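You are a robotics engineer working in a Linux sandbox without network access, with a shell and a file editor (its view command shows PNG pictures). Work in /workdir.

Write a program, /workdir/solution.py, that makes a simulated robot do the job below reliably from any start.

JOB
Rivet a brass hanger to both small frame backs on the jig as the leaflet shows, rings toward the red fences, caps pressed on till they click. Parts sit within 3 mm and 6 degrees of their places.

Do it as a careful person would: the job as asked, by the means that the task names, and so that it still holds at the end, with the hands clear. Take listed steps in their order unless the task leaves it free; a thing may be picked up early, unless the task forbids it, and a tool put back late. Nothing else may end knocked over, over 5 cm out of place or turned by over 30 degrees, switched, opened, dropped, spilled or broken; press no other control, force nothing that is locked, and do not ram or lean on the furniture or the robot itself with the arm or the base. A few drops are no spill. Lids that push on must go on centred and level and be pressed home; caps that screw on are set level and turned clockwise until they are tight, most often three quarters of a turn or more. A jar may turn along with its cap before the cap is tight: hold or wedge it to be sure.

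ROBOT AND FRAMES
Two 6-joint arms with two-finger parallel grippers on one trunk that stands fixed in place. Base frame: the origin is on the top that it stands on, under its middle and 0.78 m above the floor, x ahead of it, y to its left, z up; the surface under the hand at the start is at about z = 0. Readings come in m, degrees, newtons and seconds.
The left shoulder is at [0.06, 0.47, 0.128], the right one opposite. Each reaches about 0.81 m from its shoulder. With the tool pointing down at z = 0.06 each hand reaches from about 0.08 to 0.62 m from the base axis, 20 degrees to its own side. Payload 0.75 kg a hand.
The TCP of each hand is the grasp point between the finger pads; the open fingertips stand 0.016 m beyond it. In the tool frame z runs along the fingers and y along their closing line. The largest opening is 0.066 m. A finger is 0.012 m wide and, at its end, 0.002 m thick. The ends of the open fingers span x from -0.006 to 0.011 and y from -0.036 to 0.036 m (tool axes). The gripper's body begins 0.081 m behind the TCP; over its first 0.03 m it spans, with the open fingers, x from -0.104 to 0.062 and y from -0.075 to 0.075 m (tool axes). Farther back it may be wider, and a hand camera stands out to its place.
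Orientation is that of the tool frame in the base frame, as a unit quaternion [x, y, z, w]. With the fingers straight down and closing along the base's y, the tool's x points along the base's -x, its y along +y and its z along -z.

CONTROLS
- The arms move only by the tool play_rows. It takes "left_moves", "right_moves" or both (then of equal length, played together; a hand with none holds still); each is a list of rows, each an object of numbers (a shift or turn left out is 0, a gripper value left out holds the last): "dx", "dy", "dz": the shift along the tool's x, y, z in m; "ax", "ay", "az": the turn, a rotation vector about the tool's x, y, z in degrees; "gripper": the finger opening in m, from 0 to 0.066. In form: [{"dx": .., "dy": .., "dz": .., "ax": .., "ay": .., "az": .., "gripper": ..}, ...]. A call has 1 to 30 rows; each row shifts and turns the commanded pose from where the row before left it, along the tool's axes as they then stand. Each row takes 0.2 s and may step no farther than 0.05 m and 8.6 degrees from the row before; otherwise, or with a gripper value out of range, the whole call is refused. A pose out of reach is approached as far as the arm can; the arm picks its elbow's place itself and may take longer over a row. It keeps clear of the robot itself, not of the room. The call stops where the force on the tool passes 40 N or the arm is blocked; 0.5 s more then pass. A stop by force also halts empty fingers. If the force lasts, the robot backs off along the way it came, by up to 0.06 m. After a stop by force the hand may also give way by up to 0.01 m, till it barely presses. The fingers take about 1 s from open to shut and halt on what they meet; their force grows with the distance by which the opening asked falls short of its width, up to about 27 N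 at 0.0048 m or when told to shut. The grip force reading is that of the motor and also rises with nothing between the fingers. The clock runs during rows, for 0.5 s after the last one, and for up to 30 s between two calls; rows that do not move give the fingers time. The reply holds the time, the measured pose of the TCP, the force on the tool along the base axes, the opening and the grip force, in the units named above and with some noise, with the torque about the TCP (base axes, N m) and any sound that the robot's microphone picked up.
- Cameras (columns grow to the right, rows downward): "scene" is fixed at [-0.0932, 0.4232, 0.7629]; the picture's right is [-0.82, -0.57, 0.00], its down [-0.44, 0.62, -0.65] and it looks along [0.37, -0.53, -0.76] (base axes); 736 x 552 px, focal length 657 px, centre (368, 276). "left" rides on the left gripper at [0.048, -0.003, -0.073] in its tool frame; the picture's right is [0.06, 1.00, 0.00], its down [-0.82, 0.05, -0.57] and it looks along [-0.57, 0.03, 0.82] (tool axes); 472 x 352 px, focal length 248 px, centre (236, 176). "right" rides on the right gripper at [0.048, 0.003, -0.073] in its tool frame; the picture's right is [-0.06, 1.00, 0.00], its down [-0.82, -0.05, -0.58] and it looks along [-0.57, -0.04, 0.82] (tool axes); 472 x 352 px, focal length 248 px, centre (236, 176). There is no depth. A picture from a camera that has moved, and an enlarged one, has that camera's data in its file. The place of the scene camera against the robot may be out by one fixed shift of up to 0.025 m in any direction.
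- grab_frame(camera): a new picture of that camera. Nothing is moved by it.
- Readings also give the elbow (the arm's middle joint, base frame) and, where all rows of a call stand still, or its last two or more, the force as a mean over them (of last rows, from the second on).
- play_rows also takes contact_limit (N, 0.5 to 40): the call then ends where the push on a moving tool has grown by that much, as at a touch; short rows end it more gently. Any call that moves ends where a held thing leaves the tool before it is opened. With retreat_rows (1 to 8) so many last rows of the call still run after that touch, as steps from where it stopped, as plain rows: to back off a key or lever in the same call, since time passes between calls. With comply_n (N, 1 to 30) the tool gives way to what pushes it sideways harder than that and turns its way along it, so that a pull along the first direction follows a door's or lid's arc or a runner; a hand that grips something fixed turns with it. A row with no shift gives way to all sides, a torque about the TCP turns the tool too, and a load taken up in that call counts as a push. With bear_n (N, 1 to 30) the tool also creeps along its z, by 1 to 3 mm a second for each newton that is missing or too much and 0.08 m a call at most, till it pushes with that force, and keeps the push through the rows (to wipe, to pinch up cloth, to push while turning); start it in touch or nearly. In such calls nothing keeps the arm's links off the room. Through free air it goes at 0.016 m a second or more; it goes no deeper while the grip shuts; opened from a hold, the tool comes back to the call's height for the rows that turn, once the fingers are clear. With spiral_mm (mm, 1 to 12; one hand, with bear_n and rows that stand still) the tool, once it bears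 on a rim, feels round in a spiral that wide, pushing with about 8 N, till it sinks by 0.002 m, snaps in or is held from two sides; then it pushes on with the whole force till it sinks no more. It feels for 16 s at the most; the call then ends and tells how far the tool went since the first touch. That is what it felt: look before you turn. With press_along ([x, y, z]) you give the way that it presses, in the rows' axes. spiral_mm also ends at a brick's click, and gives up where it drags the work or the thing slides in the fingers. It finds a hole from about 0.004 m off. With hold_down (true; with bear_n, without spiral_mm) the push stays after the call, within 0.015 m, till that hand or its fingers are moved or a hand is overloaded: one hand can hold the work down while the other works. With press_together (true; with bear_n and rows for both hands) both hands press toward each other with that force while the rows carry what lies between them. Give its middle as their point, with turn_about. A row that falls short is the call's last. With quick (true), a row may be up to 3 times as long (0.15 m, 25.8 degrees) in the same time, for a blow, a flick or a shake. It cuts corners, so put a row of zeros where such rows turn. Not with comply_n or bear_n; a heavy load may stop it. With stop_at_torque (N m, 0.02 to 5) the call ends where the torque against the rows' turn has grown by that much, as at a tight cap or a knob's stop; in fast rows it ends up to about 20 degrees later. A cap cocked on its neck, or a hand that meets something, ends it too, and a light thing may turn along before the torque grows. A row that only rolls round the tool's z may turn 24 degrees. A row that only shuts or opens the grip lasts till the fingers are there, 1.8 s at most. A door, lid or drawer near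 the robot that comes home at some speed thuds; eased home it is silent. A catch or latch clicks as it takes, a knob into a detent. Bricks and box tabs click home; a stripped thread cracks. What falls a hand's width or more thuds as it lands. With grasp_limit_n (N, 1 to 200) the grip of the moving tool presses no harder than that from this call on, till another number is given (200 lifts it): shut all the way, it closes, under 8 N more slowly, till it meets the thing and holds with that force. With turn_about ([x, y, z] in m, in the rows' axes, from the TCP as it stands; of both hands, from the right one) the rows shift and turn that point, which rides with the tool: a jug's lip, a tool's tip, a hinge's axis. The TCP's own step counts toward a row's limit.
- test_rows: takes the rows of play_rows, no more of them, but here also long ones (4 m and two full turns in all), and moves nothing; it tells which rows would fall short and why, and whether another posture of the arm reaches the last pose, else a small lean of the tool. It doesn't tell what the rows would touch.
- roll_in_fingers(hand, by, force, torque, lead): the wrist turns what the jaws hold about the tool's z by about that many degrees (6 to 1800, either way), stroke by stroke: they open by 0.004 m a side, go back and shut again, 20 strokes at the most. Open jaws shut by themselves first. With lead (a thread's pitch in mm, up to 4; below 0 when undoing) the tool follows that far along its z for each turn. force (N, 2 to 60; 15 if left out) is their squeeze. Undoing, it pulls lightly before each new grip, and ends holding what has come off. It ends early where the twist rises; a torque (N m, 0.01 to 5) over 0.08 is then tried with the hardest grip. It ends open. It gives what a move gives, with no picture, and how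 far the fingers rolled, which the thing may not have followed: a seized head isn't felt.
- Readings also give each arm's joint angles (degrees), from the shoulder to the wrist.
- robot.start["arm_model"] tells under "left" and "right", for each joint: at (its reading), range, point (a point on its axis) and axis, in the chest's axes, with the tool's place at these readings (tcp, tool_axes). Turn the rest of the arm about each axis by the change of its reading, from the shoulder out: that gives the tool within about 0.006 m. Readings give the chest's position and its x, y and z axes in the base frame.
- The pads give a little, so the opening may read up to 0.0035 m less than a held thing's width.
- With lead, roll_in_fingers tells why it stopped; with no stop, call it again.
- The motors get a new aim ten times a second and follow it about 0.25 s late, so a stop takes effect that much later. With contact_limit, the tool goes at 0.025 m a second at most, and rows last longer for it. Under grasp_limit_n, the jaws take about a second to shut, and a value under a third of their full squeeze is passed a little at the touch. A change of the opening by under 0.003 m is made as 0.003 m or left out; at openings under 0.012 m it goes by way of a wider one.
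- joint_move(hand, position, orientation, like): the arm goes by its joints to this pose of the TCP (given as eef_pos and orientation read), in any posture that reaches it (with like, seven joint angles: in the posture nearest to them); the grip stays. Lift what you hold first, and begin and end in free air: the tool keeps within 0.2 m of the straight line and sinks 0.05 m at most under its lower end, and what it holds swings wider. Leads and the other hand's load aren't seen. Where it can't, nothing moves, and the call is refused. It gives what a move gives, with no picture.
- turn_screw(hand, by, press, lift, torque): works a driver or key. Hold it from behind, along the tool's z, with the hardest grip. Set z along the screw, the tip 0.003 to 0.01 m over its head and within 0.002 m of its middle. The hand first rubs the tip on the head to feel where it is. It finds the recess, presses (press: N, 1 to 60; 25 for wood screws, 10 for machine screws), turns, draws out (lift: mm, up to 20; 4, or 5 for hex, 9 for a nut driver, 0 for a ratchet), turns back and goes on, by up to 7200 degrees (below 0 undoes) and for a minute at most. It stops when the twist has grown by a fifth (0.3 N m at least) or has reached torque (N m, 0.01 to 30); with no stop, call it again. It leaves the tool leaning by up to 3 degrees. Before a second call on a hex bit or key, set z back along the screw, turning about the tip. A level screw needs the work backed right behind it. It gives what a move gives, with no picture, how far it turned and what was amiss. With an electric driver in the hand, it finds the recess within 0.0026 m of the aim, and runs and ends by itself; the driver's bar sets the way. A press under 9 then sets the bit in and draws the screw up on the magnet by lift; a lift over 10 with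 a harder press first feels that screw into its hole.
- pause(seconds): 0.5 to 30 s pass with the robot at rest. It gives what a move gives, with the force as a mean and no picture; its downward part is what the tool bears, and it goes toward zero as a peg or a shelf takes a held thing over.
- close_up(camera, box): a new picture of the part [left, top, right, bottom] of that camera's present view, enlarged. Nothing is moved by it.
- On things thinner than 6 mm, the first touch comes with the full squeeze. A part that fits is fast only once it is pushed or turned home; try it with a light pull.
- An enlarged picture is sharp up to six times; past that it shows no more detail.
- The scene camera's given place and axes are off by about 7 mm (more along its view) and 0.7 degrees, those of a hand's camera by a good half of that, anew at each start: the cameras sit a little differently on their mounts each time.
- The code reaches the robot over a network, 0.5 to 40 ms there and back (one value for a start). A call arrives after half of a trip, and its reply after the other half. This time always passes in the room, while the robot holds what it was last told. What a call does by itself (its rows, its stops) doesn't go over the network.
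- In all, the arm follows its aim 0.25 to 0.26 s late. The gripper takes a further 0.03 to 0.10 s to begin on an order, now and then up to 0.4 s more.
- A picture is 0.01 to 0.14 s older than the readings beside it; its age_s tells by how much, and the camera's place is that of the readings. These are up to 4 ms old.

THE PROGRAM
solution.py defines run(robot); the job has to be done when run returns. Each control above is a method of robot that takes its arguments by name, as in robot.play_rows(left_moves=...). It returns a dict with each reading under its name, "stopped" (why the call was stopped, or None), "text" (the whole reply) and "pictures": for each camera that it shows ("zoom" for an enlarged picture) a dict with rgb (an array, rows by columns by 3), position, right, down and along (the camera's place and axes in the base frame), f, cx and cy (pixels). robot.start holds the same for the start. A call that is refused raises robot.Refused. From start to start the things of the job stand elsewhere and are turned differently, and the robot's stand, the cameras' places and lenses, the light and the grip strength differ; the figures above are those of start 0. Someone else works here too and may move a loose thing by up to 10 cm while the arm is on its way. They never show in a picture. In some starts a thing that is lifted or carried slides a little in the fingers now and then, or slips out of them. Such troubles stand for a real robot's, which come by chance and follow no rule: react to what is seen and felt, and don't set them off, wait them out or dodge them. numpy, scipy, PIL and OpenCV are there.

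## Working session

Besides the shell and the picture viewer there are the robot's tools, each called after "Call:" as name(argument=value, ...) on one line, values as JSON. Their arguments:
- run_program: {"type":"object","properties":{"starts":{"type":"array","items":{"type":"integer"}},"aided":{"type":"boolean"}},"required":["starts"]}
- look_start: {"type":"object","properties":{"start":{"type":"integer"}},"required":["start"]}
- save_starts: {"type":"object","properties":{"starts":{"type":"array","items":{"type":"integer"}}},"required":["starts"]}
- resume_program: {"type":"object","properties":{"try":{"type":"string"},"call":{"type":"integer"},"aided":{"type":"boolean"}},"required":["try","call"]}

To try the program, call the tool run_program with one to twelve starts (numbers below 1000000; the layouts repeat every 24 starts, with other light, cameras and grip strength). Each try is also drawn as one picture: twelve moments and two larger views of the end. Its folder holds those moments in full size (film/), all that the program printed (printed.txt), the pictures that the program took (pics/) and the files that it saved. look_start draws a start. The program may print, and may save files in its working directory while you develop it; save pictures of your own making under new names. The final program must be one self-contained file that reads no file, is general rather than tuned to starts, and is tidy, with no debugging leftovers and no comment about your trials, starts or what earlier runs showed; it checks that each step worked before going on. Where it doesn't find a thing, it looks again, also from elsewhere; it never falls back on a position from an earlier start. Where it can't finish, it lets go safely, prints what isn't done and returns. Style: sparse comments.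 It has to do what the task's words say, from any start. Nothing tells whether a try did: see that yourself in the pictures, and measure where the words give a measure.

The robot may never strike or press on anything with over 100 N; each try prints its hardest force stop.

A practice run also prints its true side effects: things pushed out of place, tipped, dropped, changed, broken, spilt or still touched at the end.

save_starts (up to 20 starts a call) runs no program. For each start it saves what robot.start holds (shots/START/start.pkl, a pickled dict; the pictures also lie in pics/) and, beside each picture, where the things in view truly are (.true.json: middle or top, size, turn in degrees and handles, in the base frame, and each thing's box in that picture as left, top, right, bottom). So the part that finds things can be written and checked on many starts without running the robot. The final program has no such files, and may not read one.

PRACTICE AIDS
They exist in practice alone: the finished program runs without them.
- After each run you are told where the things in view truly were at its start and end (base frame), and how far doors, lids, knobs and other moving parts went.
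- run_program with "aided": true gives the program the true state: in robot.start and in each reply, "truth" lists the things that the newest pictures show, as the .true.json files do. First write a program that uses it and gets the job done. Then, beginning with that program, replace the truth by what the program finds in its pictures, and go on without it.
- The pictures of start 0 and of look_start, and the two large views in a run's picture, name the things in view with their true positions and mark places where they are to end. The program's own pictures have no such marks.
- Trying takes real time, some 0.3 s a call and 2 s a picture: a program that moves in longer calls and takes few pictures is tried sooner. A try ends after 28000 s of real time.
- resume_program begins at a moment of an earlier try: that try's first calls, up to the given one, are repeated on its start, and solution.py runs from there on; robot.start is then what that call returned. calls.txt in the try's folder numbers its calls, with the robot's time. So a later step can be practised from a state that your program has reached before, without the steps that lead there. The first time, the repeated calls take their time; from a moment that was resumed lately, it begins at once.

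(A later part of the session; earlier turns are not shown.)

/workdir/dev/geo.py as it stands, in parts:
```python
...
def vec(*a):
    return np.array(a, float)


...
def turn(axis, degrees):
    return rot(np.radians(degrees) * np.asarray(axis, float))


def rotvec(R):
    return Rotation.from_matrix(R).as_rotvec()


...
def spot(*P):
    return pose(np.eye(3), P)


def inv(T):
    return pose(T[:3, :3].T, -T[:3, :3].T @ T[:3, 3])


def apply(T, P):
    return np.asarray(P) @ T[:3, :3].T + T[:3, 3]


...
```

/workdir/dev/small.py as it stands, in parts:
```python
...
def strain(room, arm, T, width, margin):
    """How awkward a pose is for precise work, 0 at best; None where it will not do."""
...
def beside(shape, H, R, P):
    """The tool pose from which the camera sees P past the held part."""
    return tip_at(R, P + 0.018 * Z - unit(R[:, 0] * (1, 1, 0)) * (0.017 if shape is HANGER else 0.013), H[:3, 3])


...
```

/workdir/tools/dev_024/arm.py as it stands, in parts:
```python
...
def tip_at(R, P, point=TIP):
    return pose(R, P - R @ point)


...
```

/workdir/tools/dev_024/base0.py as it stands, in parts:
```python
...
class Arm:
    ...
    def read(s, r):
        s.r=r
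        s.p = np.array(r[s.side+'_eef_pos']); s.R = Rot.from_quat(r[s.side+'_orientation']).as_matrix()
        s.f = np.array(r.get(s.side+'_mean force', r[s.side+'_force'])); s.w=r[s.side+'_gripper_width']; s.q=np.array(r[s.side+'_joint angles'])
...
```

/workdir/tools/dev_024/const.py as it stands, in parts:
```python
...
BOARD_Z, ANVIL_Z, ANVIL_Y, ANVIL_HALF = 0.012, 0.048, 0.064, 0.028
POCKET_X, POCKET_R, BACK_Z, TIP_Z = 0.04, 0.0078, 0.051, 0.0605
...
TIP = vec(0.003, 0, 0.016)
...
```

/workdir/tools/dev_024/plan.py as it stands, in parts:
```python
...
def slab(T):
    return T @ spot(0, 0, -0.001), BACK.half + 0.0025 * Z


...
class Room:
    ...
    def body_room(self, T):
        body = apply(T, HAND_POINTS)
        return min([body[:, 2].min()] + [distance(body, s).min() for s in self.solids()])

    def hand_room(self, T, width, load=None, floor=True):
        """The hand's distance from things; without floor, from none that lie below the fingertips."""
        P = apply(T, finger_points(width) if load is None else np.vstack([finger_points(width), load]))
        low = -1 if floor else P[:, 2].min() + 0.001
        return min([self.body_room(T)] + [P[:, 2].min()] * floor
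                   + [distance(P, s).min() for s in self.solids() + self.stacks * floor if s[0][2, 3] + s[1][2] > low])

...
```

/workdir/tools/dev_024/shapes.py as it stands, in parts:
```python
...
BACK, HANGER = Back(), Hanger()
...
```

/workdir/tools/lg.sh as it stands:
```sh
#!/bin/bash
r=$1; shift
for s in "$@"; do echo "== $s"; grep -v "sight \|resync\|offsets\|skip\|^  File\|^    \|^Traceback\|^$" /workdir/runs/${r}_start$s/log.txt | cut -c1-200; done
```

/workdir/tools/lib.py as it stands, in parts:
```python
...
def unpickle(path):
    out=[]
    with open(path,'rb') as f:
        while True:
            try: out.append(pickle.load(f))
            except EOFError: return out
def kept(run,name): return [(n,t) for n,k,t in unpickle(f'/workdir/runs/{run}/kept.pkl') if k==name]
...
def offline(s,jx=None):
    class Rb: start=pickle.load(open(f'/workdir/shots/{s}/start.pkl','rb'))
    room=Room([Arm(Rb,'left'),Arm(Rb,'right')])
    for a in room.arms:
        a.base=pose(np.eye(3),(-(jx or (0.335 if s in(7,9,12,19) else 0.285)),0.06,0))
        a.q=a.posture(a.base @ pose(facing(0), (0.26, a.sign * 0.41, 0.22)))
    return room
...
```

```bash
cd /workdir; cat dev/small.py dev/search.py
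```

```text
LEVEL = (0.002, 0.002, 0.0001, 1e-5, 1e-5, 1e-5)
FLAT = (0.003, 0.003, 0.0001, 0.002, 0.002, 0.1)
PLUMB = (0.003, 0.003, 0.001, 0.002, 0.002, 0.1)
FREE = (0.003, 0.003, 0.003, 0.1, 0.1, 0.1)


def tilt(T):
    return np.degrees(np.arccos(np.clip(T[2, 2], -1, 1)))


def lies(T):
    return abs(T[2, 2]) < 0.7


def heading(v):
    return np.degrees(np.arctan2(v[1], v[0]))


def watch(arm, shape, T, span, spread=FLAT):
    view = arm.zoom(apply(T, shape.middle), 1.1 * shape.radius + span)
    score, T = recognise(view, shape, [T], span, spread)
    keep_view("watch", view, (shape.name, T, score))
    return score, T


def look_at(room, P, reach, arms=None, yaws=(-40, -90, 0, 90, -140, 45), leans=(0, 20, 40), along=0):
    """Bring the nearest camera that can get there to a fresh view of a place; gives its arm."""
    for arm in sorted(arms or room.arms, key=lambda arm: np.linalg.norm(arm.tool()[:3, 3] - P)):
        for lean, yaw in itertools.product(leans, yaws):
            T = aimed(arm, facing(along + arm.sign * yaw, lean), P, reach)
            fresh = np.linalg.norm(gap(arm.tool(), T)[3:]) > 0.1
            if fresh and room.in_sight((T @ arm.mount)[:3, 3], P[None] + 0.002 * Z)[0] and room.visit(arm, T):
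                return arm
    raise Trouble("there is no place to look from")


def strain(room, arm, T, width, margin):
    """How awkward a pose is for precise work, 0 at best; None where it will not do."""
    free = room.hand_room(T, width, floor=False)
    q = arm.posture(T) if free > margin else None
    if q is None or q[2] < 0.6 or arm.solve(shifted(T, 0.035 * Z), q) is None or room.arm_room(arm, q) < 0.005:
        return None
    elbow = np.interp(q[2], (0.6, 0.8, 1, 2.5, 3), (2.8, 0.4, 0, 0, 2.5))
    return max(0, 1 - free / 0.008) ** 2 * 3 + elbow + max(0, 0.6 - q[4]) * 2 + 0.05 * abs(q[5])


def endwise(T, R):
    return abs(T[:3, 2] @ R[:, 1]) > 0.7


def slant(T, R):
    return np.degrees(np.arccos(np.clip(-R[:, 2] @ T[:3, 2], -1, 1)))


def waist_of(shape, T, R):
    """The two rims between which fingers with axes R hold a part; a rivet is taken by its head from that side."""
    return shape.profile[1:3] if shape is RIVET and slant(T, R) > 132 else shape.waist


def girth(shape, T, R):
    return 0.018 if shape is HANGER else shape.profile[-1, 1] if endwise(T, R) else 2 * waist_of(shape, T, R)[0, 0]


def pinch(shape, T, R):
    """The tool pose with axes R whose fingertips best cover the waist of a part at T, and how well (0 to 1)."""
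    if shape is HANGER:
        return tip_at(R, apply(T, (0.011, 0, -0.0025 * (abs(T[2, 3] - POST_Z) < 0.003)))), 1
    (radius, s0), (_, s1) = waist_of(shape, T, R)
    P = apply(T, shape.points)
    waist = apply(T, np.outer(np.linspace(s0, s1, 12), Z))
    wider = P[np.hypot(*shape.points[:, :2].T) > radius + 0.001][:0 if endwise(T, R) else None]
    lowest = P[:, 2].min() + (0.0025 if not lies(T) else 0 if len(wider) else 0.0015) + 0.005 * abs(R[2, 0])
    ahead, heights = np.meshgrid(np.arange(-0.008, 0.0081, 0.0005), lowest + np.arange(0, 0.006, 0.0005))
    tips = waist.mean(0) * (1, 1, 0) + np.outer(ahead, np.cross(R[:, 1], Z)) + np.outer(heights, Z)

    def depth(points):
        x, _, z = np.moveaxis((points - tips[:, None]) @ R, -1, 0)
        return np.minimum(-z, 0.005 - 0.36 * z - np.abs(x))

    cover = np.sqrt(np.clip(depth(waist) / 0.006, 0, 1)).mean(1)
    if len(wider):
        cover *= depth(wider).max(1) < (-0.0022 if lies(T) else -0.003)
    return tip_at(R, tips[cover.argmax()]), cover.max()


def beside(shape, H, R, P):
    """The tool pose from which the camera sees P past the held part."""
    return tip_at(R, P + 0.018 * Z - unit(R[:, 0] * (1, 1, 0)) * (0.017 if shape is HANGER else 0.013), H[:3, 3])


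def upright_holds(room, arm, shape, H, P, width):
    """The tool axes with which a held part can be stood upright at P, each after its strain, the best first."""
    level = rot(np.cross(H[:3, 2], Z) * np.radians(tilt(H)) / max(1e-9, np.hypot(*H[:2, 2])))
    holds = [H[:3, :3].T] if shape is HANGER else [turn(Z, yaw) @ level for yaw in range(0, 360, 15)]
    options = [(strain(room, arm, tip_at(R, P, H[:3, 3]), width + SPARE, 0.0003), R) for R in holds
               if R[2, 2] < -0.6 and arm.posture(beside(shape, H, R, P)) is not None]
    return sorted((o for o in options if o[0] is not None), key=lambda o: o[0])


def squeeze_in(room, shape, T, G):
    """The opening and the shift off centre with which the fingers get down beside a part, and the cost; or None."""
    R = G[:3, :3]
    width, extent = girth(shape, T, R), 2 * np.abs(apply(inv(G) @ T, shape.points)[:, 1]).max() * lies(T)
    for spare, aside, cost in ((SPARE, 0, 0), (0.005, 0, 2), (0.005, 0.0025, 3), (0.005, -0.0025, 3)):
        opening, shift = max(width + spare, extent + 0.003), aside * np.cross(R[:, 1], Z)
        if room.hand_room(shifted(G, shift), opening, floor=False) > spare / 8:
            return opening, shift, cost
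    return None


def grasps(room, arm, shape, T, P):
    """Ways to take a part that is bound for P, with their cost; if it isn't upright, so that the wrist can right it."""
    if shape is HANGER:
        ways = itertools.product([heading(T[:3, 0])], range(-20, 21, 10))
    elif lies(T):
        ways = itertools.product(heading(T[:3, 2]) + np.arange(0, 360, 15), range(-45, 46, 5))
    else:
        ways = itertools.product(range(0, 360, 15), (-45, -35, -25, -12, 0, 12, 25, 35, 45))
    C, onward = apply(T, shape.middle), {}
    for R in itertools.starmap(facing, ways):
        G, cover = pinch(shape, T, R)
        eye = (shifted(G, 0.01 * Z) @ arm.mount)[:3, 3]
        fit = cover > 0.15 and room.in_sight(eye, C[None])[0] and squeeze_in(room, shape, T, G)
        cost = strain(room, arm, shifted(G, fit[1]), fit[0], 0) if fit else None
        if cost is not None:
            H, askew = inv(G) @ T, np.arcsin(min(1, abs(R[:, 1] @ T[:3, 2])))
            lean = tuple(np.round(H[:3, 2], 1))
            if lean not in onward:
                onward[lean] = min([4] + [o[0] for o in upright_holds(room, arm, shape, H, P, girth(shape, T, R))])
            cost += fit[2] + onward[lean] + 3 * sum(abs(line @ R[:, 1]) > 0.85 for line in room.missed(C))
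            cost += slant(T, R) / 30 + max(0, 0.5 - cover) * 4 + 8 * np.sin(askew) + 12 * max(0, np.sin(2 * askew) - 0.5)
            yield cost, arm, R, *fit[:2]


def in_hand(arm, level=None):
    """Look where the held part is now, for it may slide or swing between the pads, or stand on something at a level."""
    (shape, H), tool = arm.held, arm.tool()
    if arm.width < 0.003:
        raise Trouble(f"the {shape.name} has left the hand")
    T, C = tool @ H, apply(tool @ H, shape.middle)
    view = arm.zoom(C, 1.1 * shape.radius + 0.004)
    fits = [recognise(view, shape, [T], 0.004, LEVEL)]
    others = [] if level is None else [([shifted(T, (level - T[2, 3]) * Z)], LEVEL, 0.05)]
    if shape is not RIVET:
        swing, lead = (48, 0.06) if shape is CAP else (24, 0.14)
        others.append(([tip_at(turn(tool[:3, 1], a) @ T[:3, :3], C, shape.middle) for a in range(-swing, swing + 1, 8)], FREE, lead))
    for guesses, spread, lead in others:
        score, seen = recognise(view, shape, guesses, 0.004, spread)
        fits.append(((score - lead) * (score > 0.4), seen))
    score, T = max(fits, key=lambda f: f[0])
    keep_view("watch", view, (shape.name, T, score))
    log("in hand", np.round([f[0] for f in fits], 2), arm.width, gap(H, inv(tool) @ T)[:3] * 1e3, round(tilt(T)), truth_near(arm.robot, apply(T, shape.middle)), round(apply(T, shape.middle)[2] * 1e3))
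    if score > 0.25 and abs(gap(H, inv(tool) @ T)[1]) < 0.002:
        arm.held = shape, inv(tool) @ T
    return arm.held[1]


def pick(room, shape, T, P):
    """Take a small part, rather with the hand on the side of its goal P; gives the arm that has it."""
    options = [o for arm in room.arms for o in grasps(room, arm, shape, T, P)]
    options.sort(key=lambda o: o[0] + (o[1].sign * P[1] < 0) * (1 if P[1] > 0 else 5))
    C = room.trail = apply(T, shape.middle)
    higher = (0, 0.0015, -0.001)[len(room.missed(C)) % 3]
    for _, arm, R, opening, shift in options[:30]:
        G, width = shifted(pinch(shape, T, R)[0], shift), girth(shape, T, R)
        room.park(room.other(arm))
        if room.reach(arm, shifted(G, 0.022 * Z), G, grip=opening):
            break
    else:
        room.misses.append((C, np.zeros(3)))
        raise Trouble(f"the {shape.name} is out of reach")
    room.misses.append((C, R[:, 1]))
    on_floor = abs(apply(G, TIP)[2] - room.level(apply(G, TIP))) < 0.001 + 0.005 * abs(R[2, 0])
    score, seen = watch(arm, shape, T, 0.006, FLAT if lies(T) else PLUMB)
    log("pick", arm.side, shape.name, round(tilt(T)), round(heading(-R[:, 0])), round(180 - tilt(pose(R, Z))), endwise(T, R), round(opening * 1e3), shift * 1e3, "seen", round(score, 2), gap(T, seen)[:3] * 1e3)
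    if score < 0.2:
        raise Trouble(f"the {shape.name} is no longer where it was")
    if lies(T) or shape is HANGER:
        R = turn(Z, np.degrees(gap(T, seen)[5])) @ R
    G = shifted(pinch(shape, seen, R)[0], shift + higher * Z)
    at = arm.poise(G, TIP, 0.004, 8e-4)
    arm.follow([at(0.002), at(-0.0012 * on_floor)], free=False)
    log("at", gap(G, arm.tool())[:3] * 1e3)
    if abs(arm.grip(0, 15) + 0.001 - width) > 0.002:
        log("width", arm.width)
        release(arm)
        raise Trouble(f"the fingers missed the {shape.name}")
    H = inv(arm.tool()) @ seen
    across = H[:3, 1 if shape is HANGER else 2]
    wanted = np.sign(across[1]) * Y if shape is HANGER or endwise(T, R) else unit(across * (1, 0, 1))
    waist = 0.011 * X if shape is HANGER else waist_of(shape, T, R)[:, 1].mean() * Z
    arm.held = shape, tip_at(rot(np.cross(across, wanted)) @ H[:3, :3], apply(H, waist) * (1, 0, 1), waist)
    in_hand(arm)
    arm.move(shifted(arm.tool(), 0.025 * Z), 0.01)
    in_hand(arm)
    room.misses.pop()
    return arm


def release(arm):
    arm.grip(min(OPEN, arm.width + SPARE))
    arm.held = None
    arm.move(shifted(arm.tool(), 0.022 * Z), 0.008)


def set_aright(room, arm, spots):
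    """Put a held part down as nearly upright as the wrist allows, or else lying so that the next grip can right it."""
    (shape, H), options, width = arm.held, [], arm.width + SPARE
    for P, yaw, lean in itertools.product(spots, range(0, 360, 15), range(-60, 61, 10)):
        R = facing(yaw, lean)
        T = pose(R, np.zeros(3)) @ H
        stands = tilt(T) < shape.topples
        if not stands and abs(tilt(T) - shape.lying) > 25:
            continue
        low = min(apply(T, shape.points)[:, 2].min(), (finger_points(width) @ R[2]).min())
        G = pose(R, P + (0.0008 - low) * Z - apply(T, shape.middle) * (1, 1, 0))
        rest = shifted(shape.resting(np.eye(3) if stands else turn(Z, heading(T[:3, 2])) @ turn(Y, shape.lying)), P)
        cost = strain(room, arm, G, width, 0.0003)
        if cost is not None and not stands:
            again = [strain(room, arm, pinch(shape, rest, facing(heading(T[:3, 2]) + a, b))[0], width, 0.0003)
                     for a, b in ((0, -40), (180, 40))]
            cost += 8 + min([5] + [more for more in again if more is not None])
        if cost is not None:
            options.append((cost + abs(tilt(T) - tilt(rest)) / 15, G, rest))
    for _, G, rest in sorted(options, key=lambda o: o[0])[:12]:
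        if room.reach(arm, shifted(G, 0.015 * Z), G):
            break
    else:
        raise Trouble(f"no way to turn the {shape.name} over")
    at = arm.poise(G, TIP, 0.003, 0.001)
    arm.follow([at(0.001), at(0)], free=False)
    log("aright", round(tilt(arm.tool() @ H)), rest[:3, 3], gap(G, arm.tool())[:3] * 1e3)
    room.trail = apply(rest, shape.middle)
    release(arm)
    return rest


def set_on(room, arm, mark, T, depth):
    """Find a mark near T, lower the held part along its axis to some depth below it, and let go."""
    for _ in range(4):
        (shape, H), P = arm.held, T[:3, 3]
        for _, R in upright_holds(room, arm, shape, H, P - depth * Z, arm.width)[:8]:
            if room.reach(arm, beside(shape, H, R, P), tip_at(R, P, H[:3, 3])):
                break
        else:
            raise Trouble(f"the {shape.name} cannot be brought to its place in this grip")
        score, seen = watch(arm, mark, T, 0.004, LEVEL)
        log("target", round(score, 2), gap(T, seen)[:3] * 1e3)
        if score < 0.25:
            raise Trouble(f"the {mark.name} is not to be seen")
        P = room.trail = seen[:3, 3]
        H = in_hand(arm)
        if tilt(R @ H[:3, :3]) > 7:
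            continue
        origin = H[:3, 3]
        arm.move(tip_at(R, P + 0.009 * Z, origin), 0.01)
        at = arm.poise(tip_at(R, P, origin), origin, 0.002, 5e-4)
        arm.follow([at(-h) for h in np.linspace(0, depth, 4)], free=False)
        short = apply(arm.tool(), origin)[2] - P[2] + depth
        if mark is STUB and 0.002 < short < depth - 0.001:
            arm.follow([at(-depth - 0.002)], free=False)
        now = arm.tool() @ (in_hand(arm, P[2]) if mark is STUB else H)
        off = now[:3, 3] - P
        log("down", round(short * 1e3, 1), off * 1e3, round(tilt(now)), arm.force)
        if np.hypot(*off[:2]) < (0.0015 if mark is POCKET else 0.003 * (off[2] < -0.5 * depth and tilt(now) < 12)):
            return release(arm)
        arm.move(shifted(arm.tool(), 0.015 * Z), 0.005)
        in_hand(arm)
    raise Trouble(f"the {shape.name} does not go on")


def floors(room, view, C, slack):
    """Where the line of sight through C meets something that a part could lie on, or passes it within slack."""
    P = np.array([view.on_level(view.project(C), z + 0.006) - 0.006 * Z for z in FLOORS])
    return P[np.any(np.abs(room.level(P[:, None] + slack * vec(X, Y, -X, -Y)) - P[:, 2:]) < 0.002, 1)]


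def likeness(view, shape, T, score):
    """An edge score weighed by the look of polished steel: grey where it is bright, shaded, standing out all round."""
    if shape is HANGER:
        return score
    mask, mm = np.zeros(view.rgb.shape[:2], np.uint8), view.f * 0.001 / apply(inv(view.T), T[:3, 3])[2]
    for rims in zip(shape.rims, shape.rims[1:]):
        cv2.fillConvexPoly(mask, cv2.convexHull(view.project(apply(T, np.vstack(rims)[:, :3])).round().astype(np.int32)), 1)
    inner, outer = (cv2.distanceTransform(m, cv2.DIST_L2, 3) / mm for m in (mask, 1 - mask))
    clear, uv = view.clear(1), view.project(apply(T, shape.points))
    core, ring = np.array([inner > 1.3, np.abs(outer - 1.6) < 0.9]) & (clear > 0)
    if min(core.sum(), ring.sum()) < 10 * mm ** 2:
        return 0
    image = np.log(cv2.GaussianBlur(view.rgb, (0, 0), mm / 6) + 15)
    light = image.mean(2)
    colour = np.median(image[core & (light >= np.percentile(light[core], 60))], 0)
    contrast = np.percentile(np.linalg.norm(image[ring] - colour, axis=1), 15)
    slope = np.hypot(*np.gradient(light)) * mm
    lustre = min(1, contrast / 0.4) + np.clip((np.median(slope[core]) - np.median(slope[ring])) / 0.04, 0, 1)
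    grey, whole = np.interp(np.ptp(colour), (0.2, 0.35), (1, 0)), np.mean(view.inside(uv) * sample(clear, uv))
    return score * (1 + grey) / 2 + 0.15 * (grey * whole * lustre - 1) * (shape is CAP)


def identify(room, arm, shape, C, span):
    """How a part near C lies and how sure that is; not at all where another kind of part fits better."""
    view = arm.zoom(C, 1.1 * shape.radius + span)

    def fit(kind, slack, wary):
        return max((recognise(view, kind, [shifted(rest, P) for rest in kind.rests()], span + slack / 3, FLAT, wary)
                    for P in floors(room, view, C, slack)), key=lambda f: f[0], default=(0, None))

    score, T = fit(shape, 0.004, 0.5 if shape is CAP else 1)
    sure = likeness(view, shape, T, score) if score > 0.15 else 0
    rival = fit(CAP if shape is RIVET else RIVET, 0.012, 1)[0] if sure > 0.15 and shape is not HANGER else 0
    if T is not None: keep_view("watch", view, (shape.name, T, score)); log("identify", shape.name, np.round([sure, score, rival], 2), apply(T, shape.middle) * 1e3, round(tilt(T)), round(heading(T[:3, 2])), truth_near(arm.robot, C))
    return sure * (score >= rival), T


def confirm(room, shape, T, span):
    """The pose of a part near T as seen from close by, or None. A lying cap is seen from an end, to tell which it is."""
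    C, endways = apply(T, shape.middle), dict(yaws=(0, 180, -35, 35, -145, 145), leans=(25, 10, -10), along=heading(T[:3, 2]))
    for reach in (0.13, 0.18):
        try:
            arm = look_at(room, C, reach, **endways if shape is CAP and lies(T) else {})
        except Trouble:
            continue
        score, seen = identify(room, arm, shape, C, span)
        if score > (0.29 if shape is CAP else 0.25):
            return seen
    return None


def scan(room, view, shape):
    """The places at which a picture seems to show a part, each after its score."""
    P = patch(-0.3, 0.3, -0.52, 0.52, 0, 0.04)
    P[:, 2] = room.level(P)
    near = view.inside(view.project(P), -25) & (P[:, 2] < 0.07) & (np.linalg.norm(P - view.T[:3, 3], axis=1) < 0.36)
    rests, places = shape.rests(20), []
    found = [f for place in P[near] for f in match(view, shape, [shifted(T, place) for T in rests], 0.023, 1)]
    for score, T in sorted(found, key=lambda f: -f[0]):
        C = apply(T, shape.middle)
        if len(places) < 24 and all(np.linalg.norm(view.project(C) - view.project(D)) > 22 for _, D in places):
            places.append((likeness(view, shape, T, score), C))
    keep_view("scan", view, (shape.name, sorted(places, key=lambda p: -p[0])[:8]))
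    return places


def bell(P, middle, spread):
    return np.exp(-0.5 * (((P[..., :2] - middle[:2]) / spread) ** 2).sum(-1))


class Search:
    """Looks over the bench bit by bit, always where most of the likely places are still unseen."""

    def __init__(self, room, likely):
        self.room, self.likely, self.tried = room, likely, set()
        P = patch(-0.26, 0.24, -0.48, 0.48, 0, 0.015)
        P[:, 2] = room.level(P) + 0.005
        self.cells = P[P[:, 2] < 0.07]
        self.weight = likely(self.cells)

    def covered(self, arm, T, sight):
        u, v = (arm.lens.pixel(apply(inv(T @ arm.mount), self.cells)) / arm.lens.size).T
        return sight & (np.abs(u - 0.5) < 0.47) & (v > 0.04) & (v < np.where(np.abs(u - 0.5) < 0.13, 0.46, 0.31))

    def advance(self):
        """Go to the next place to look from; gives the arm that is there, or None when little is left to see."""
        options = []
        for eye in patch(-0.2, 0.16, -0.4, 0.4, 0.25, 0.06):
            sight = (np.linalg.norm((self.cells - eye)[:, :2], axis=1) < 0.2) & self.room.in_sight(eye, self.cells)
            for arm, yaw, lean in itertools.product(self.room.arms, range(0, 360, 45), (-10, 10)):
                key, T = (arm.side, *eye, yaw, lean), tip_at(facing(yaw, lean), eye, arm.mount[:3, 3])
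                if key not in self.tried and arm.sign * eye[1] > -0.02:
                    options.append((self.weight @ self.covered(arm, T, sight), key, arm, T, sight))
        for gain, key, arm, T, sight in sorted(options, key=lambda o: -o[0]):
            self.tried.add(key)
            if gain > 1 and self.room.visit(arm, T):
                self.weight[self.covered(arm, arm.tool(), sight)] *= 0.08
                return arm
        return None

    def find(self, shape, skip):
        """The pose of a part, other than one at the places to skip (middle and radius), or None."""
        for k, arm in enumerate(iter(self.advance, None)):
            log("survey", arm.side, (arm.tool() @ arm.mount)[:3, 3] * 1e3, round(heading(-arm.tool()[:3, 0])))
            w, h = arm.lens.size * 0.53
            views = [arm.enlarge((x, 0, x + w, h)) for x in (0, arm.lens.size[0] - w)]
            places = sorted((p for view in views for p in scan(self.room, view, shape)), key=lambda p: -p[0])
            places = [C for _, C in places if self.likely(C) > 0.02 and all(np.hypot(*(C - P)[:2]) > r for P, r in skip)]
            fits = []
            for C in places[:7]:
                fits.append(identify(self.room, arm, shape, C, 0.005))
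                if fits[-1][0] > 0.33:
                    break
            score, T = max(fits, key=lambda f: f[0], default=(0, None))
            if score > max(0.17, 0.22 - 0.02 * k):
                closer = confirm(self.room, shape, T, 0.008)
                if closer is not None or score > 0.4:
                    return T if closer is None else closer
                skip = skip + [(apply(T, shape.middle), 0.004)]
        return None
```

```bash
cd /workdir; cat dev/backs.py dev/job.py
```

```text
def fit_outline(arm, view, T):
    """Refine the pose of a back by its outline in a whole view and its hole in an enlarged one; gives how clear the hole is."""
    near = arm.zoom(apply(T, BACK.hole), 0.02)
    sharp, hole = recognise(near, HOLE, [T @ spot(*BACK.hole)], 0.007, LEVEL)
    keep_view("watch", near, ("hole", hole, sharp))
    T, rim = tip_at(T[:3, :3], hole[:3, 3], BACK.hole), HOLE.edges(spot(*BACK.hole), None)
    for final, reaches in ((False, (10, 8, 6, 4, 3)), (True, (3, 2, 2))):
        sides = BACK.edges(np.eye(4), apply(inv(T), view.T[:3, 3]), final)
        model = lambda x, v: carried(T @ nudge(x), sides if v is view else rim)
        T = T @ nudge(fit_edges([view, near], model, (0.005, 0.005, 0.005, 0.05, 0.1, 0.1), reaches)[0])
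    keep_view("watch", view, ("frame back", T, sharp))
    return sharp, T


def see_back(room, arm):
    """The pose of this side's back, which lies near where it last was; its hole tells the ends apart."""
    x, y = room.loose["back", arm.sign][0][:2, 3]
    look_at(room, vec(x, y, BACK_Z), 0.27, [arm], (-90, -60, 90))
    view = arm.look()
    places = patch(x - 0.02, x + 0.02, y - 0.02, y + 0.02, ANVIL_Z, 0.015)
    score, T = recognise(view, BACK, [pose(turn(Z, a), P) for a in range(0, 180, 4) for P in places], 0.008, FLAT)
    keep_view("watch", view, ("frame back", T, score))
    ends = [T, T @ pose(turn(Z, 180), np.zeros(3))]
    holes = [watch(arm, HOLE, E @ spot(*BACK.hole), 0.002 if on_stand(T, arm.sign) else 0.008, LEVEL)[0] for E in ends]
    T = ends[np.argmax(holes)]
    log("back", round(score, 2), np.round(holes, 2), T[:3, 3] * 1e3, round(heading(T[:3, 0]), 1))
    if score < 0.25 or max(holes) < 0.25:
        raise Trouble("the frame back is not to be seen")
    T = T if on_stand(T, arm.sign) else fit_outline(arm, view, T)[1]
    room.loose["back", arm.sign] = slab(T)
    return T


def on_stand(T, side):
    return abs(T[0, 3]) < 0.05 and abs(T[1, 3] - side * STAND_Y) < 0.025


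def stand_place(side):
    """How a back lies ready on its stand: hole toward the fences, near end turned away from the shoulder."""
    return pose(turn(Z, 16 * side), (-0.004, side * (STAND_Y + 0.003), ANVIL_Z))


def swing_back(room, arm, T, goal, angle):
    """Turn a back on its stand: one finger pins it near the middle while the other pushes its long edge."""
    way, middle, plans = np.sign(angle), apply(T, BACK.middle), []
    for finger, side in itertools.product((1, -1), (0, 180)):
        first, poses = heading(T[:3, 0]) + side - 48 * way, []
        for t in np.linspace(0, 1, 4 + int(abs(angle) / 6)):
            about = turn(Z, first + t * (1.08 * angle + 6 * way))
            pin = middle + t * (goal - middle) + 0.013 * about @ X - 0.005 * Z
            poses.append(tip_at(about @ turn(Y, 4.5) @ facing(90 * finger), pin, TIP + finger * 0.034 * Y))
        path = [arm.posture(poses[0])]
        for P in poses:
            path.append(None if path[-1] is None else arm.solve(P, path[-1]))
        if path[-1] is not None:
            drift = turn(Z, heading(T[:3, 0]) + side + angle / 2) @ Y * angle * 1.5e-4
            cost = np.linalg.norm(middle + drift - goal) + 0.001 * np.abs(np.array(path)[:, 5]).max()
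            plans.append((cost, poses[0], path[1:]))
    for _, first, path in sorted(plans, key=lambda p: p[0]):
        if room.reach(arm, shifted(first, 0.025 * Z), first, grip=OPEN):
            arm.move(shifted(first, 0.009 * Z), 0.01)
            arm.follow(arm.line(first, 0.003) + path[1:], free=False)
            log("turned", round(angle), gap(arm.tool(path[-1]), arm.tool())[:3] * 1e3, arm.force)
            return arm.move(shifted(arm.tool(), 0.025 * Z), 0.008)
    raise Trouble("the frame back cannot be turned round")


def square_back(room, arm):
    """Have this side's back lie ready on its stand; gives its pose."""
    place = stand_place(arm.sign)
    for _ in range(9):
        T = see_back(room, arm)
        angle = heading(T[:3, :3].T @ place[:3, 0])
        if not on_stand(T, arm.sign):
            take_back(room, arm, T, place)
            put_back(room, arm, place)
        elif abs(angle) < 7 and np.abs(gap(place, T)[:2]).max() < 0.011:
            return T
        else:
            swing_back(room, arm, T, apply(place, BACK.middle), angle / np.ceil(abs(angle) / 65 + 1e-9))
    raise Trouble("the frame back will not lie square")


def edge_grips(room, arm, T, goal):
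    """Level grips on the near end of a back that also serve at its goal, the best first."""
    options = []
    for across, yaw, roll in itertools.product((-0.032, -0.016, 0, 0.016, 0.032), range(-35, 36, 5), (-90, 90)):
        G = tip_at(facing(yaw, 83, roll), vec(-0.07, across, 0.026))
        lever, fingers = abs(np.cross(apply(G, TIP), G[:3, 2])[2]), apply(T @ G, finger_points(OPEN))
        if lever > 0.03 or min(distance(fingers, solid).min() for solid in room.fixed) < 0.003:
            continue
        poses = [place @ shifted(G, -back * G[:3, 2]) for place in (goal, T) for back in (0.04, 0)]
        joints = [arm.posture(P) for P in poses]
        if all(q is not None for q in joints):
            free = min([0.012] + [room.body_room(P) for P in poses] + [0.002 + room.arm_room(arm, q) / 3 for q in joints])
            options += [(0.2 * lever + 3e-5 * abs(yaw) - free, T @ G)] * int(free > 0.003)
    return [G for _, G in sorted(options, key=lambda o: o[0])]


def take_back(room, arm, T, goal):
    """Pinch the overhanging end of a back and lift it."""
    for G in edge_grips(room, arm, T, goal):
        before = shifted(G, -0.04 * G[:3, 2] - 0.005 * Z)
        if room.reach(arm, shifted(before, 0.03 * Z), before, G, grip=OPEN):
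            break
    else:
        raise Trouble("the end of the frame back is out of reach")
    arm.follow(arm.line(before, 0.01))
    arm.move(G, 0.01)
    log("in", gap(G, arm.tool())[:3] * 1e3, np.degrees(gap(G, arm.tool())[3:]), np.degrees(arm.q), apply(inv(T) @ G, TIP) * 1e3)
    if arm.grip(0) < 0.001:
        raise Trouble("the fingers missed the frame back")
    tips = apply(arm.tool(), TIP)
    R = rot(np.cross(T[:3, 2], arm.tool()[:3, 1] * np.sign(G[2, 1]))) @ T[:3, :3]
    H = inv(arm.tool()) @ tip_at(R, tips, apply(inv(T), tips) * (1, 1, 0) + 0.0015 * Z)
    del room.loose["back", arm.sign]
    arm.held = BACK, H
    arm.move(shifted(arm.tool(), 0.02 * Z), 0.01)


def over_rivet(room, H, tip, yaw=0):
    """The tool pose that has a held back's hole at a rivet's tip, sloping no more than keeps the hand off the bench."""
    for slope in np.arange(6, 20, 0.5):
        R = turn(Z, yaw) @ turn(Y, slope)
        lowest = tip_at(R, tip * (1, 1, 0) + ANVIL_Z * Z, vec(POCKET_X, 0, 0.05 * np.radians(-slope)))
        if room.body_room(lowest @ inv(H)) > 0.008:
            break
    return tip_at(R, tip, BACK.hole) @ inv(H)


def see_held_back(arm, watcher, span):
    view, T = watcher.look(), arm.tool() @ arm.held[1]
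    score, T = recognise(view, BACK, [T @ pose(turn(Z, a), np.zeros(3)) for a in range(-12, 13, 2)], span, FREE)
    sharp, T = fit_outline(watcher, view, T)
    log("held", round(score, 2), round(sharp, 2), gap(arm.tool() @ arm.held[1], T)[:3] * 1e3, np.degrees(rotvec(T[:3, :3])), "hole", apply(T, BACK.hole) * 1e3)
    if score < 0.35 or sharp < 0.25:
        raise Trouble("the frame back is not seen in the hand")
    arm.held = BACK, inv(arm.tool()) @ T
    return arm.held[1]


def let_down(room, arm):
    """Open, so that the end of the back sinks on the lower finger, and draw away."""
    T = arm.tool() @ arm.held[1]
    room.loose["back", arm.sign] = slab(pose(turn(Z, heading(T[:3, 0])), vec(*T[:2, 3], ANVIL_Z)))
    arm.grip(OPEN)
    arm.held = None
    clear = shifted(arm.tool(), min(0, 0.074 - apply(arm.tool(), TIP)[2]) * Z)
    arm.move(shifted(clear, -0.04 * clear[:3, 2] - 0.005 * Z), 0.01)
    arm.move(shifted(arm.tool(), 0.03 * Z), 0.01)


def put_back(room, arm, place):
    G = over_rivet(room, arm.held[1], apply(place, BACK.hole) + 0.008 * Z, heading(place[:3, 0]))
    room.travel(arm, shifted(G, 0.018 * Z))
    arm.follow(arm.line(G, 0.006), free=False)
    let_down(room, arm)


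def uncover(room, side):
    """Lay this side's back on its empty anvil, so as to get at what is under it."""
    arm, place = room.arms[side < 0], spot(-0.007, side * ANVIL_Y, ANVIL_Z)
    if on_stand(room.loose["back", side][0], side):
        room.park(room.other(arm))
        take_back(room, arm, square_back(room, arm), place)
        put_back(room, arm, place)


def lay_back(room, arm, watcher, tip):
    """Thread a held back on to a rivet, guided by the other hand's camera."""
    aim = vec(min(tip[0], POCKET_X) - 0.0002, *tip[1:])
    room.travel(arm, shifted(over_rivet(room, arm.held[1], aim), 0.018 * Z))
    for k in range(5):
        H = see_held_back(arm, watcher, 0.015)
        arm.move(shifted(over_rivet(room, H, aim), 0.011 * Z), 0.01)
        if k == 0:
            continue
        at = arm.poise(shifted(over_rivet(room, H, aim), 0.003 * Z), apply(H, BACK.hole), 0.002, 5e-4, 1)
        arm.follow([at(0), at(-0.0025), at(-0.005)], free=False)
        score, stub = watch(watcher, CROWN, spot(*tip), 0.002, LEVEL)
        sharp, seen = watch(watcher, HOLE, arm.tool() @ H @ spot(*BACK.hole), 0.004, LEVEL)
        log("down", (apply(arm.tool() @ H, BACK.hole) - tip) * 1e3, "stub", round(score, 2), (stub[:3, 3] - tip) * 1e3, "hole", round(sharp, 2), (seen[:3, 3] - tip) * 1e3)
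        if min(score, sharp) > 0.4 and np.hypot(*gap(stub, seen)[:2]) < 0.0017:
            return let_down(room, arm)
        arm.move(shifted(arm.tool(), 0.012 * Z), 0.006)
    raise Trouble("the frame back does not go over the rivet")


def station(side, z):
    return spot(POCKET_X, side * ANVIL_Y, z)


def turning_spots(room, side):
    """Level places on the stands and anvils within reach of a hand that can serve this side."""
    P = np.array([(x, y, 0) for x, y in ((0, STAND_Y), (-0.025, ANVIL_Y), (-0.025, -ANVIL_Y), (0, -STAND_Y))])
    P[:, 2] = room.level(P)
    return P[int(side < 0):]


def seek(room, shape, side):
    """Find a part: on this side of the jig and round where it was lost, then under the back, then anywhere."""
    home, trail = vec(0.11 if shape is CAP else -0.06, 0.24 * side), vec(9, 9) if room.trail is None else room.trail
    taken = [(station(-side, 0)[:3, 3], 0.035)] + [(vec(0, -side * POST_Y, 0), 0.02)] * (shape is HANGER)
    barren = [(P, 0.01) for P, _ in room.misses if len(room.missed(P)) > 2]
    near = lambda P: (bell(P, home, (0.08, 0.13)) + 0.05) * (P[..., 1] * side > -0.05) + 20 * bell(P, trail, 0.06)
    T = Search(room, near).find(shape, taken + barren)
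    if T is None:
        if shape is RIVET:
            uncover(room, side)
        T = Search(room, lambda P: 0.08 + 5 * bell(P, vec(0, side * STAND_Y), 0.06)).find(shape, taken)
    if T is None:
        raise Trouble(f"no {shape.name} is to be found")
    return T


def fetch(room, shape, side, P):
    """Get a small part into a hand that can stand it upright at P; gives that arm."""
    T = None
    for _ in range(6):
        T = seek(room, shape, side) if T is None else T
        C = apply(T, shape.middle)
        log("found", C * 1e3, round(tilt(T)))
        overhang = distance(vec(*C[:2], ANVIL_Z), room.loose["back", side]) < (0.04 if room.missed(C) else 0.004)
        if shape is RIVET and overhang and C[2] < ANVIL_Z:
            uncover(room, side)
        arm = pick(room, shape, T, P)
        if shape is RIVET and not on_stand(room.loose["back", side][0], side):
            T = set_aright(room, arm, [vec(-0.07, side * 0.305, BOARD_Z)])
            square_back(room, room.arms[side < 0])
        elif upright_holds(room, arm, *arm.held, P, arm.width):
            return arm
        else:
            T = set_aright(room, arm, turning_spots(room, side))
        T = confirm(room, shape, T, 0.012)
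    raise Trouble(f"the {shape.name} will not stand upright")


def inspect(room, shape, T, spread):
    """Look closely at a part that should be at T; gives how well it fits, its pose and how far off it is."""
    score, seen = watch(look_at(room, apply(T, shape.middle), 0.14), shape, T, 0.004, spread)
    log("inspect", shape.name, round(score, 2), gap(T, seen)[:3] * 1e3, np.degrees(rotvec(seen[:3, :3])))
    return score, seen, np.hypot(*gap(T, seen)[:2])


def set_rivet(room, side):
    rim = station(side, ANVIL_Z)
    set_on(room, fetch(room, RIVET, side, rim[:3, 3] - 0.003 * Z), POCKET, rim, 0.003)


def rivet_is_set(room, side):
    score, T, off = inspect(room, RIVET, station(side, ANVIL_Z - 0.002), (0.002, 0.002, 0.0003, 0.15, 0.15, 1e-5))
    return score > 0.5 and off < 0.0025 and tilt(T) < 4


def set_back(room, side):
    arm, watcher = room.arms[::side]
    T = square_back(room, arm)
    look_at(room, vec(0.01, side * ANVIL_Y, TIP_Z), 0.24, [watcher], (-90, -60, -120))
    sight_jig(watcher, watcher.look(), False, room.in_sight)
    score, tip = watch(watcher, STUB, station(side, TIP_Z), 0.003, LEVEL)
    log("tip", round(score, 2), tip[:3, 3] * 1e3)
    if score < 0.3 and not rivet_is_set(room, side):
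        carry_out(room, side, set_rivet, rivet_is_set)
    if score < 0.3:
        raise Trouble("the rivet is not to be seen in its pocket")
    take_back(room, arm, T, spot(0, side * ANVIL_Y, ANVIL_Z))
    lay_back(room, arm, watcher, tip[:3, 3])


def back_is_set(room, side):
    home = spot(0, side * ANVIL_Y, ANVIL_Z)
    arm = look_at(room, vec(0, side * ANVIL_Y, BACK_Z), 0.25, yaws=(-90, -60, -120))
    view = arm.look()
    score, T = recognise(view, BACK, [home], 0.005, FREE)
    sharp, tip = watch(arm, CROWN, station(side, TIP_Z), 0.003, LEVEL)
    log("inspect back", round(score, 2), gap(home, T)[:3] * 1e3, np.degrees(rotvec(T[:3, :3])), round(sharp, 2), tip[:3, 3] * 1e3)
    return min(score, sharp) > 0.4 and np.linalg.norm(gap(home, T)[:3]) < 0.006 and tilt(T) < 2.8


def set_hanger(room, side):
    post, tip = spot(PEG_X, side * POST_Y, POST_Z), station(side, TIP_Z)
    room.loose.pop(("hanger", side), None)
    score, T, _ = inspect(room, HANGER, post, FLAT)
    if score < 0.35:
        room.trail = post[:3, 3] if room.trail is None else room.trail
        T = seek(room, HANGER, side)
    set_on(room, pick(room, HANGER, T, tip[:3, 3] - 0.0062 * Z), STUB, tip, 0.0062)


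def hanger_is_set(room, side):
    score, T, off = inspect(room, HANGER, station(side, BACK_Z), FREE)
    return score > 0.35 and off < 0.003 and T[2, 3] < BACK_Z + 0.004 and tilt(T) < 8 and abs(heading(T[:3, 0])) < 8


def set_cap(room, side):
    tip = station(side, TIP_Z)
    arm = fetch(room, CAP, side, tip[:3, 3] - 0.007 * Z)
    room.clicks[side] = arm.clicks
    set_on(room, arm, STUB, tip, 0.007)


def see_cap(room, side):
    """The top of the cap on this side's rivet, or None."""
    score, T, off = inspect(room, CAP, station(side, TIP_Z - 0.0065), (0.002, 0.002, 0.0005, 0.05, 0.05, 1e-5))
    return apply(T, (0, 0, 0.01)) if score > 0.4 and off < 0.003 and tilt(T) < 12 else None


def cap_is_set(room, side):
    return see_cap(room, side) is not None


def press_cap(room, side):
    """Bear on the cap with the shut fingertips, harder step by step, till it clicks."""
    top = see_cap(room, side)
    if top is None:
        carry_out(room, side, set_cap, cap_is_set)
        raise Trouble("the cap was not on its rivet")
    arm = min(room.arms[side < 0:], key=lambda arm: np.linalg.norm(arm.tool()[:3, 3] - top))
    ways = itertools.product(range(0, 360, 30), (0, 12), (-90, 90))
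    options = [(strain(room, arm, tip_at(facing(*way), top), 0, 0), way) for way in ways]
    for _, way in sorted((cost + way[1] / 30, way) for cost, way in options if cost is not None):
        G = tip_at(facing(*way), top)
        room.park(room.other(arm))
        if room.reach(arm, shifted(G, 0.015 * Z), G, grip=0):
            break
    else:
        raise Trouble("the cap cannot be pressed")
    at = arm.poise(G, TIP, 0.002, 6e-4)
    arm.follow([at(0), at(-0.002)], free=False)
    for force in (8, 14, 19, 24, 28, 32, 34):
        if arm.clicks > room.clicks[side] or arm.press(TIP, force):
            break
        log("press", force, (apply(arm.tool(), TIP) - top) * 1e3, arm.force)
    arm.move(shifted(arm.tool(), 0.025 * Z), 0.008)


def cap_is_home(room, side):
    return room.arms[0].clicks > room.clicks[side] and cap_is_set(room, side)


def put_down(room, arm):
    """Set down what a hand holds, on a level place if there is a way to one."""
    shape, H = arm.held
    if shape is BACK:
        return put_back(room, arm, stand_place(arm.sign))
    if shape is not HANGER:
        with contextlib.suppress(Trouble):
            return set_aright(room, arm, turning_spots(room, arm.sign))
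    lowest = np.vstack([apply(arm.tool() @ H, shape.points), apply(arm.tool(), finger_points(arm.width))])[:, 2].min()
    foot = vec(*apply(arm.tool() @ H, shape.middle)[:2], lowest - 0.001)
    for P in sorted(turning_spots(room, 1), key=lambda P: np.linalg.norm(P - foot)):
        G = shifted(arm.tool(), P - foot)
        if room.reach(arm, shifted(G, 0.015 * Z), G):
            room.trail = P
            arm.follow(arm.line(G, 0.005), free=False)
            break
    release(arm)


def recover(room):
    """After a mishap: set down what is held or note where it was lost, and get the hands free."""
    for arm in room.arms:
        shape, H = arm.held or (None, None)
        try:
            if shape:
                room.trail = (arm.tool() @ H)[:3, 3]
                if arm.grip(0, 200 if shape is BACK else 15) > 0.001:
                    put_down(room, arm)
            arm.held = None
            if room.hand_room(arm.tool(), arm.width) < 0.015:
                release(arm)
        except Trouble as trouble:
            print(trouble)
            log("TROUBLE in recover", trouble)
            arm.held = None
            arm.grip(min(OPEN, arm.width + SPARE))
        if shape is BACK:
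            room.loose.setdefault(("back", arm.sign), slab(spot(*room.trail[:2], ANVIL_Z)))


def carry_out(room, side, action, check):
    """Repeat an action till it is seen to have worked, from one side or another."""
    room.trail = None
    for _ in range(8):
        log("-----", action.__name__, side)
        for stage in (action, check, check):
            try:
                if stage(room, side) and stage is check:
                    return True
            except Trouble as trouble:
                print(trouble)
                log("TROUBLE", trouble, [f.name for f in traceback.extract_tb(trouble.__traceback__)][1:])
                recover(room)
    return False


STEPS = (((-1, 1), [("rivet in its pocket", set_rivet, rivet_is_set)]),
         ((1, -1), [("frame back on the rivet", set_back, back_is_set)]),
         ((1, -1), [("hanger on the rivet", set_hanger, hanger_is_set)]),
         ((-1, 1), [("cap on the rivet", set_cap, cap_is_set), ("cap pressed home", press_cap, cap_is_home)]))


def run(robot):
    robot = Recorder(robot)
    room = Room([Arm(robot, "left"), Arm(robot, "right")])
    undone = {side: [name for _, steps in STEPS for name, _, _ in steps] for side in (1, -1)}
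    try:
        prepare(room)
        for sides, steps in STEPS:
            for side, (name, action, check) in itertools.product(sides, steps):
                if undone[side][0] == name and carry_out(room, side, action, check):
                    undone[side].remove(name)
        for arm in room.arms:
            room.park(arm)
    except Trouble as trouble:
        print(trouble)
        log("TROUBLE in run", trouble)
    for arm in room.arms:
        if undone[arm.sign]:
            print(f"Not done on the {arm.side}: {', '.join(undone[arm.sign])}.")
    log("END", undone)
```

```bash
cd /workdir; python3 tools/calls.py 025_start27 318 332 | cut -c1-420; cat tools/calls.py; cat tools/lib.py
```

```text
318 right 3 tip [  -9.3 -301.3   18.4] z [ 0.    0.03 -1.  ] x [-1.    0.08 -0.  ] F [1. 1. 7.] q [ 25.  -8. 140.   2.  48.  28.] w 0.017 
319 close_up right
320 right 8 tip [  -9.5 -300.1   43.2] z [ 0.    0.04 -1.  ] x [-1.    0.07  0.  ] F [-1.  1. -5.] q [ 25. -12. 137.   2.  53.  27.] w 0.017 
321 close_up right
322 right 3 tip [  -9.3 -300.    43.4] z [ 0.    0.04 -1.  ] x [-1.    0.07  0.  ] F [-0.  1. -4.] q [ 25. -12. 137.   2.  53.  27.] w 0.017 
323 test every row is in reach
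324 right 14 tip [  -8.4 -205.6   61. ] z [-0.    0.03 -1.  ] x [-1.    0.07  0.  ] F [ 0. -1.  3.] q [ 42.  -4. 125.   2.  58.  45.] w 0.017 
325 right 6 tip [  -9.8 -203.5   48.7] z [-0.01  0.03 -1.  ] x [-1.    0.06  0.01] F [0. 1. 3.] q [ 42.  -2. 126.   2.  56.  44.] w 0.017 
326 right 3 tip [ -10.8 -202.9   48.2] z [-0.01  0.03 -1.  ] x [-1.    0.06  0.01] F [0. 0. 2.] q [ 42.  -2. 126.   2.  56.  45.] w 0.0281 
327 right 6 tip [ -11.  -201.4   70.8] z [-0.02  0.03 -1.  ] x [-1.    0.05  0.02] F [ 1.  1. -4.] q [ 42.  -4. 123.   2.  60.  44.] w 0.0281 
328 test every row is in reach
329 right 15 tip [ 71.3 -60.4  89.9] z [-0.02  0.03 -1.  ] x [-0.8  -0.6  -0.01] F [-5. -6. -2.] q [49. 22. 83.  2. 74. 11.] w 0.066 
330 close_up right
331 test every row is in reach
332 right 17 tip [ 63.5 -48.8  90.6] z [-0.02  0.03 -1.  ] x [-0.05 -1.   -0.03] F [-5. -5. -1.] q [ 51.  23.  82.   2.  75. -37.] w 0.066 
import os; os.environ['MODS']='geo const arm'
exec(open('/workdir/tools/lib.py').read())
run=sys.argv[1]; lo,hi=map(int,sys.argv[2:4])
R=unpickle(f'/workdir/runs/{run}/record.pkl'); jig=np.array([o for o in R[0]['truth'] if o['name']=='riveting jig'][0]['centre'])*(1,1,0)
for i in range(lo,hi+1):
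    n,k,r=R[i]
    if n=='test_rows': print(i,'test',r['text'][:170]); continue
    if n!='play_rows': print(i,n,k.get('camera')); continue
    s='left' if 'left_moves' in k else 'right'; Rm=Rotation.from_quat(r[s+'_orientation']).as_matrix()
    print(i,s,len(k[s+'_moves']),'tip',((r[s+'_eef_pos']+Rm@TIP-jig)*1e3).round(1),'z',Rm[:,2],'x',Rm[:,0],'F',np.round(r[s+'_force']),'q',np.round(np.delete(r[s+'_joint angles'],2)),'w',r[s+'_gripper_width'],(r['stopped'] or '')[:20])
import os,pickle,json,sys
from PIL import Image
for f in os.environ.get('MODS','geo const arm vis').split():
    exec(compile(open(f'/workdir/dev/{f}.py').read(),f'/workdir/dev/{f}.py','exec'))
np.set_printoptions(precision=2, suppress=True, linewidth=200)
log=print
def loadpic(path):
    path=path.replace('.png','')
    c=json.load(open(path+'.json')); c['rgb']=np.array(Image.open(path+'.png').convert('RGB')); return c
def draw(view,Ms,scale=1,cols=((0,255,255),(255,0,255),(255,255,0),(0,255,0))):
    im=cv2.resize(view.rgb.astype(np.uint8),None,fx=scale,fy=scale,interpolation=cv2.INTER_CUBIC)
    for M,col in zip(Ms,cols*9):
        for u in view.project(np.atleast_2d(M)[:,:3]):
            if abs(u).max()<1e4: cv2.circle(im,tuple((((u+.5)*scale-.5)*16).round().astype(int)),12,col,-1,cv2.LINE_AA,4)
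    return im
def sheet(ims,out='/tmp/a.png',cols=3,w=None):
    if w: ims=[cv2.resize(i,(w,int(i.shape[0]*w/i.shape[1])),interpolation=cv2.INTER_AREA) for i in ims]
    H=max(i.shape[0] for i in ims);W=max(i.shape[1] for i in ims)
    M=np.zeros((H*((len(ims)+cols-1)//cols),W*cols,3),np.uint8)
    for k,i in enumerate(ims): M[k//cols*H:k//cols*H+i.shape[0],k%cols*W:k%cols*W+i.shape[1]]=i
    Image.fromarray(M).save(out)
def unpickle(path):
    out=[]
    with open(path,'rb') as f:
        while True:
            try: out.append(pickle.load(f))
            except EOFError: return out
def kept(run,name): return [(n,t) for n,k,t in unpickle(f'/workdir/runs/{run}/kept.pkl') if k==name]
_P={}
def picfile(run,n):
    import glob
    if run not in _P:
        R=unpickle(f'/workdir/runs/{run}/record.pkl')
        calls=[i for i in range(1,len(R)) if R[i][2].get('pictures')]
        files=[f for f in sorted(glob.glob(f'/workdir/runs/{run}/pics/*.png'),key=lambda f:int(f.split('/')[-1].split('_')[0])) if '/000_' not in f]
        if len(files)!=len(calls): print('mismatch',len(files),len(calls))
        _P[run]=dict(zip(calls,files))
    return _P[run][n]
def kview(run,n,d):
    v=View.__new__(View); v.__dict__.update(d)
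    v.rgb=np.array(Image.open(picfile(run,n)).convert('RGB'),np.float32) if d['rgb'] is None else cv2.imdecode(d['rgb'],1).astype(np.float32); return v
def offline(s,jx=None):
    class Rb: start=pickle.load(open(f'/workdir/shots/{s}/start.pkl','rb'))
    room=Room([Arm(Rb,'left'),Arm(Rb,'right')])
    for a in room.arms:
        a.base=pose(np.eye(3),(-(jx or (0.335 if s in(7,9,12,19) else 0.285)),0.06,0))
        a.q=a.posture(a.base @ pose(facing(0), (0.26, a.sign * 0.41, 0.22)))
    return room
keep=lambda *a:None
keep_view=keep
```

```bash
cd /workdir; cat > /tmp/t.py <<'E'
import os; os.environ['MODS']='geo const arm vis shapes plan setup small'
exec(open('/workdir/tools/lib.py').read())
run='025_start27'
R=unpickle(f'/workdir/runs/{run}/record.pkl')
W=[(n,t) for n,t in kept(run,'watch') if 319<=n<=322]
room=offline(3)
arm=room.arms[1]
for n,(d,(name,T,score)) in W:
    tool=d['T']@inv(arm.mount)
    H=inv(tool)@T
    print(n,name,score,H[:3,3]*1e3,np.degrees(rotvec(H[:3,:3]@turn(Y,180))))
    for s in (-1,1): room.loose['back',s]=slab(spot(0,s*ANVIL_Y,ANVIL_Z))
    P=vec(POCKET_X,-ANVIL_Y,TIP_Z-0.0062); Rr=H[:3,:3].T
    G=tip_at(Rr,P,H[:3,3])
    print('hand',room.hand_room(G,0.028,floor=False),'body',room.body_room(G),'tip',apply(G,TIP)*1e3, strain(room,arm,G,0.028,0.0003))
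    B=beside(HANGER,H,Rr,vec(POCKET_X,-ANVIL_Y,TIP_Z))
    print(' beside',room.hand_room(B,0.017),room.body_room(B))
E
OMP_NUM_THREADS=1 python3 /tmp/t.py; tools/lg.sh 025 27 | grep -E "offsets|fingers"
```

```text
319 hanger 0.49973318 [ 9.38 -7.02 18.91] [ 0.34  0.29 -0.34]
hand 0.07959985990485438 body 0.07959985990485438 tip [ 46.4  -57.04  57.28] 0.04572668295766289
 beside 0.018395425756092987 0.07442025927717807
321 hanger 0.62514454 [ 9.5  -7.1  18.91] [ 0.34  0.29 -0.34]
hand 0.07948972560769196 body 0.07948972560769196 tip [ 46.52 -56.96  57.28] 0.04572123179176435
 beside 0.01839741937741425 0.07431012498051133
[35] fingers [0.14 0.34 0.16]
[60] fingers [-0.3  -0.24  0.22]
```

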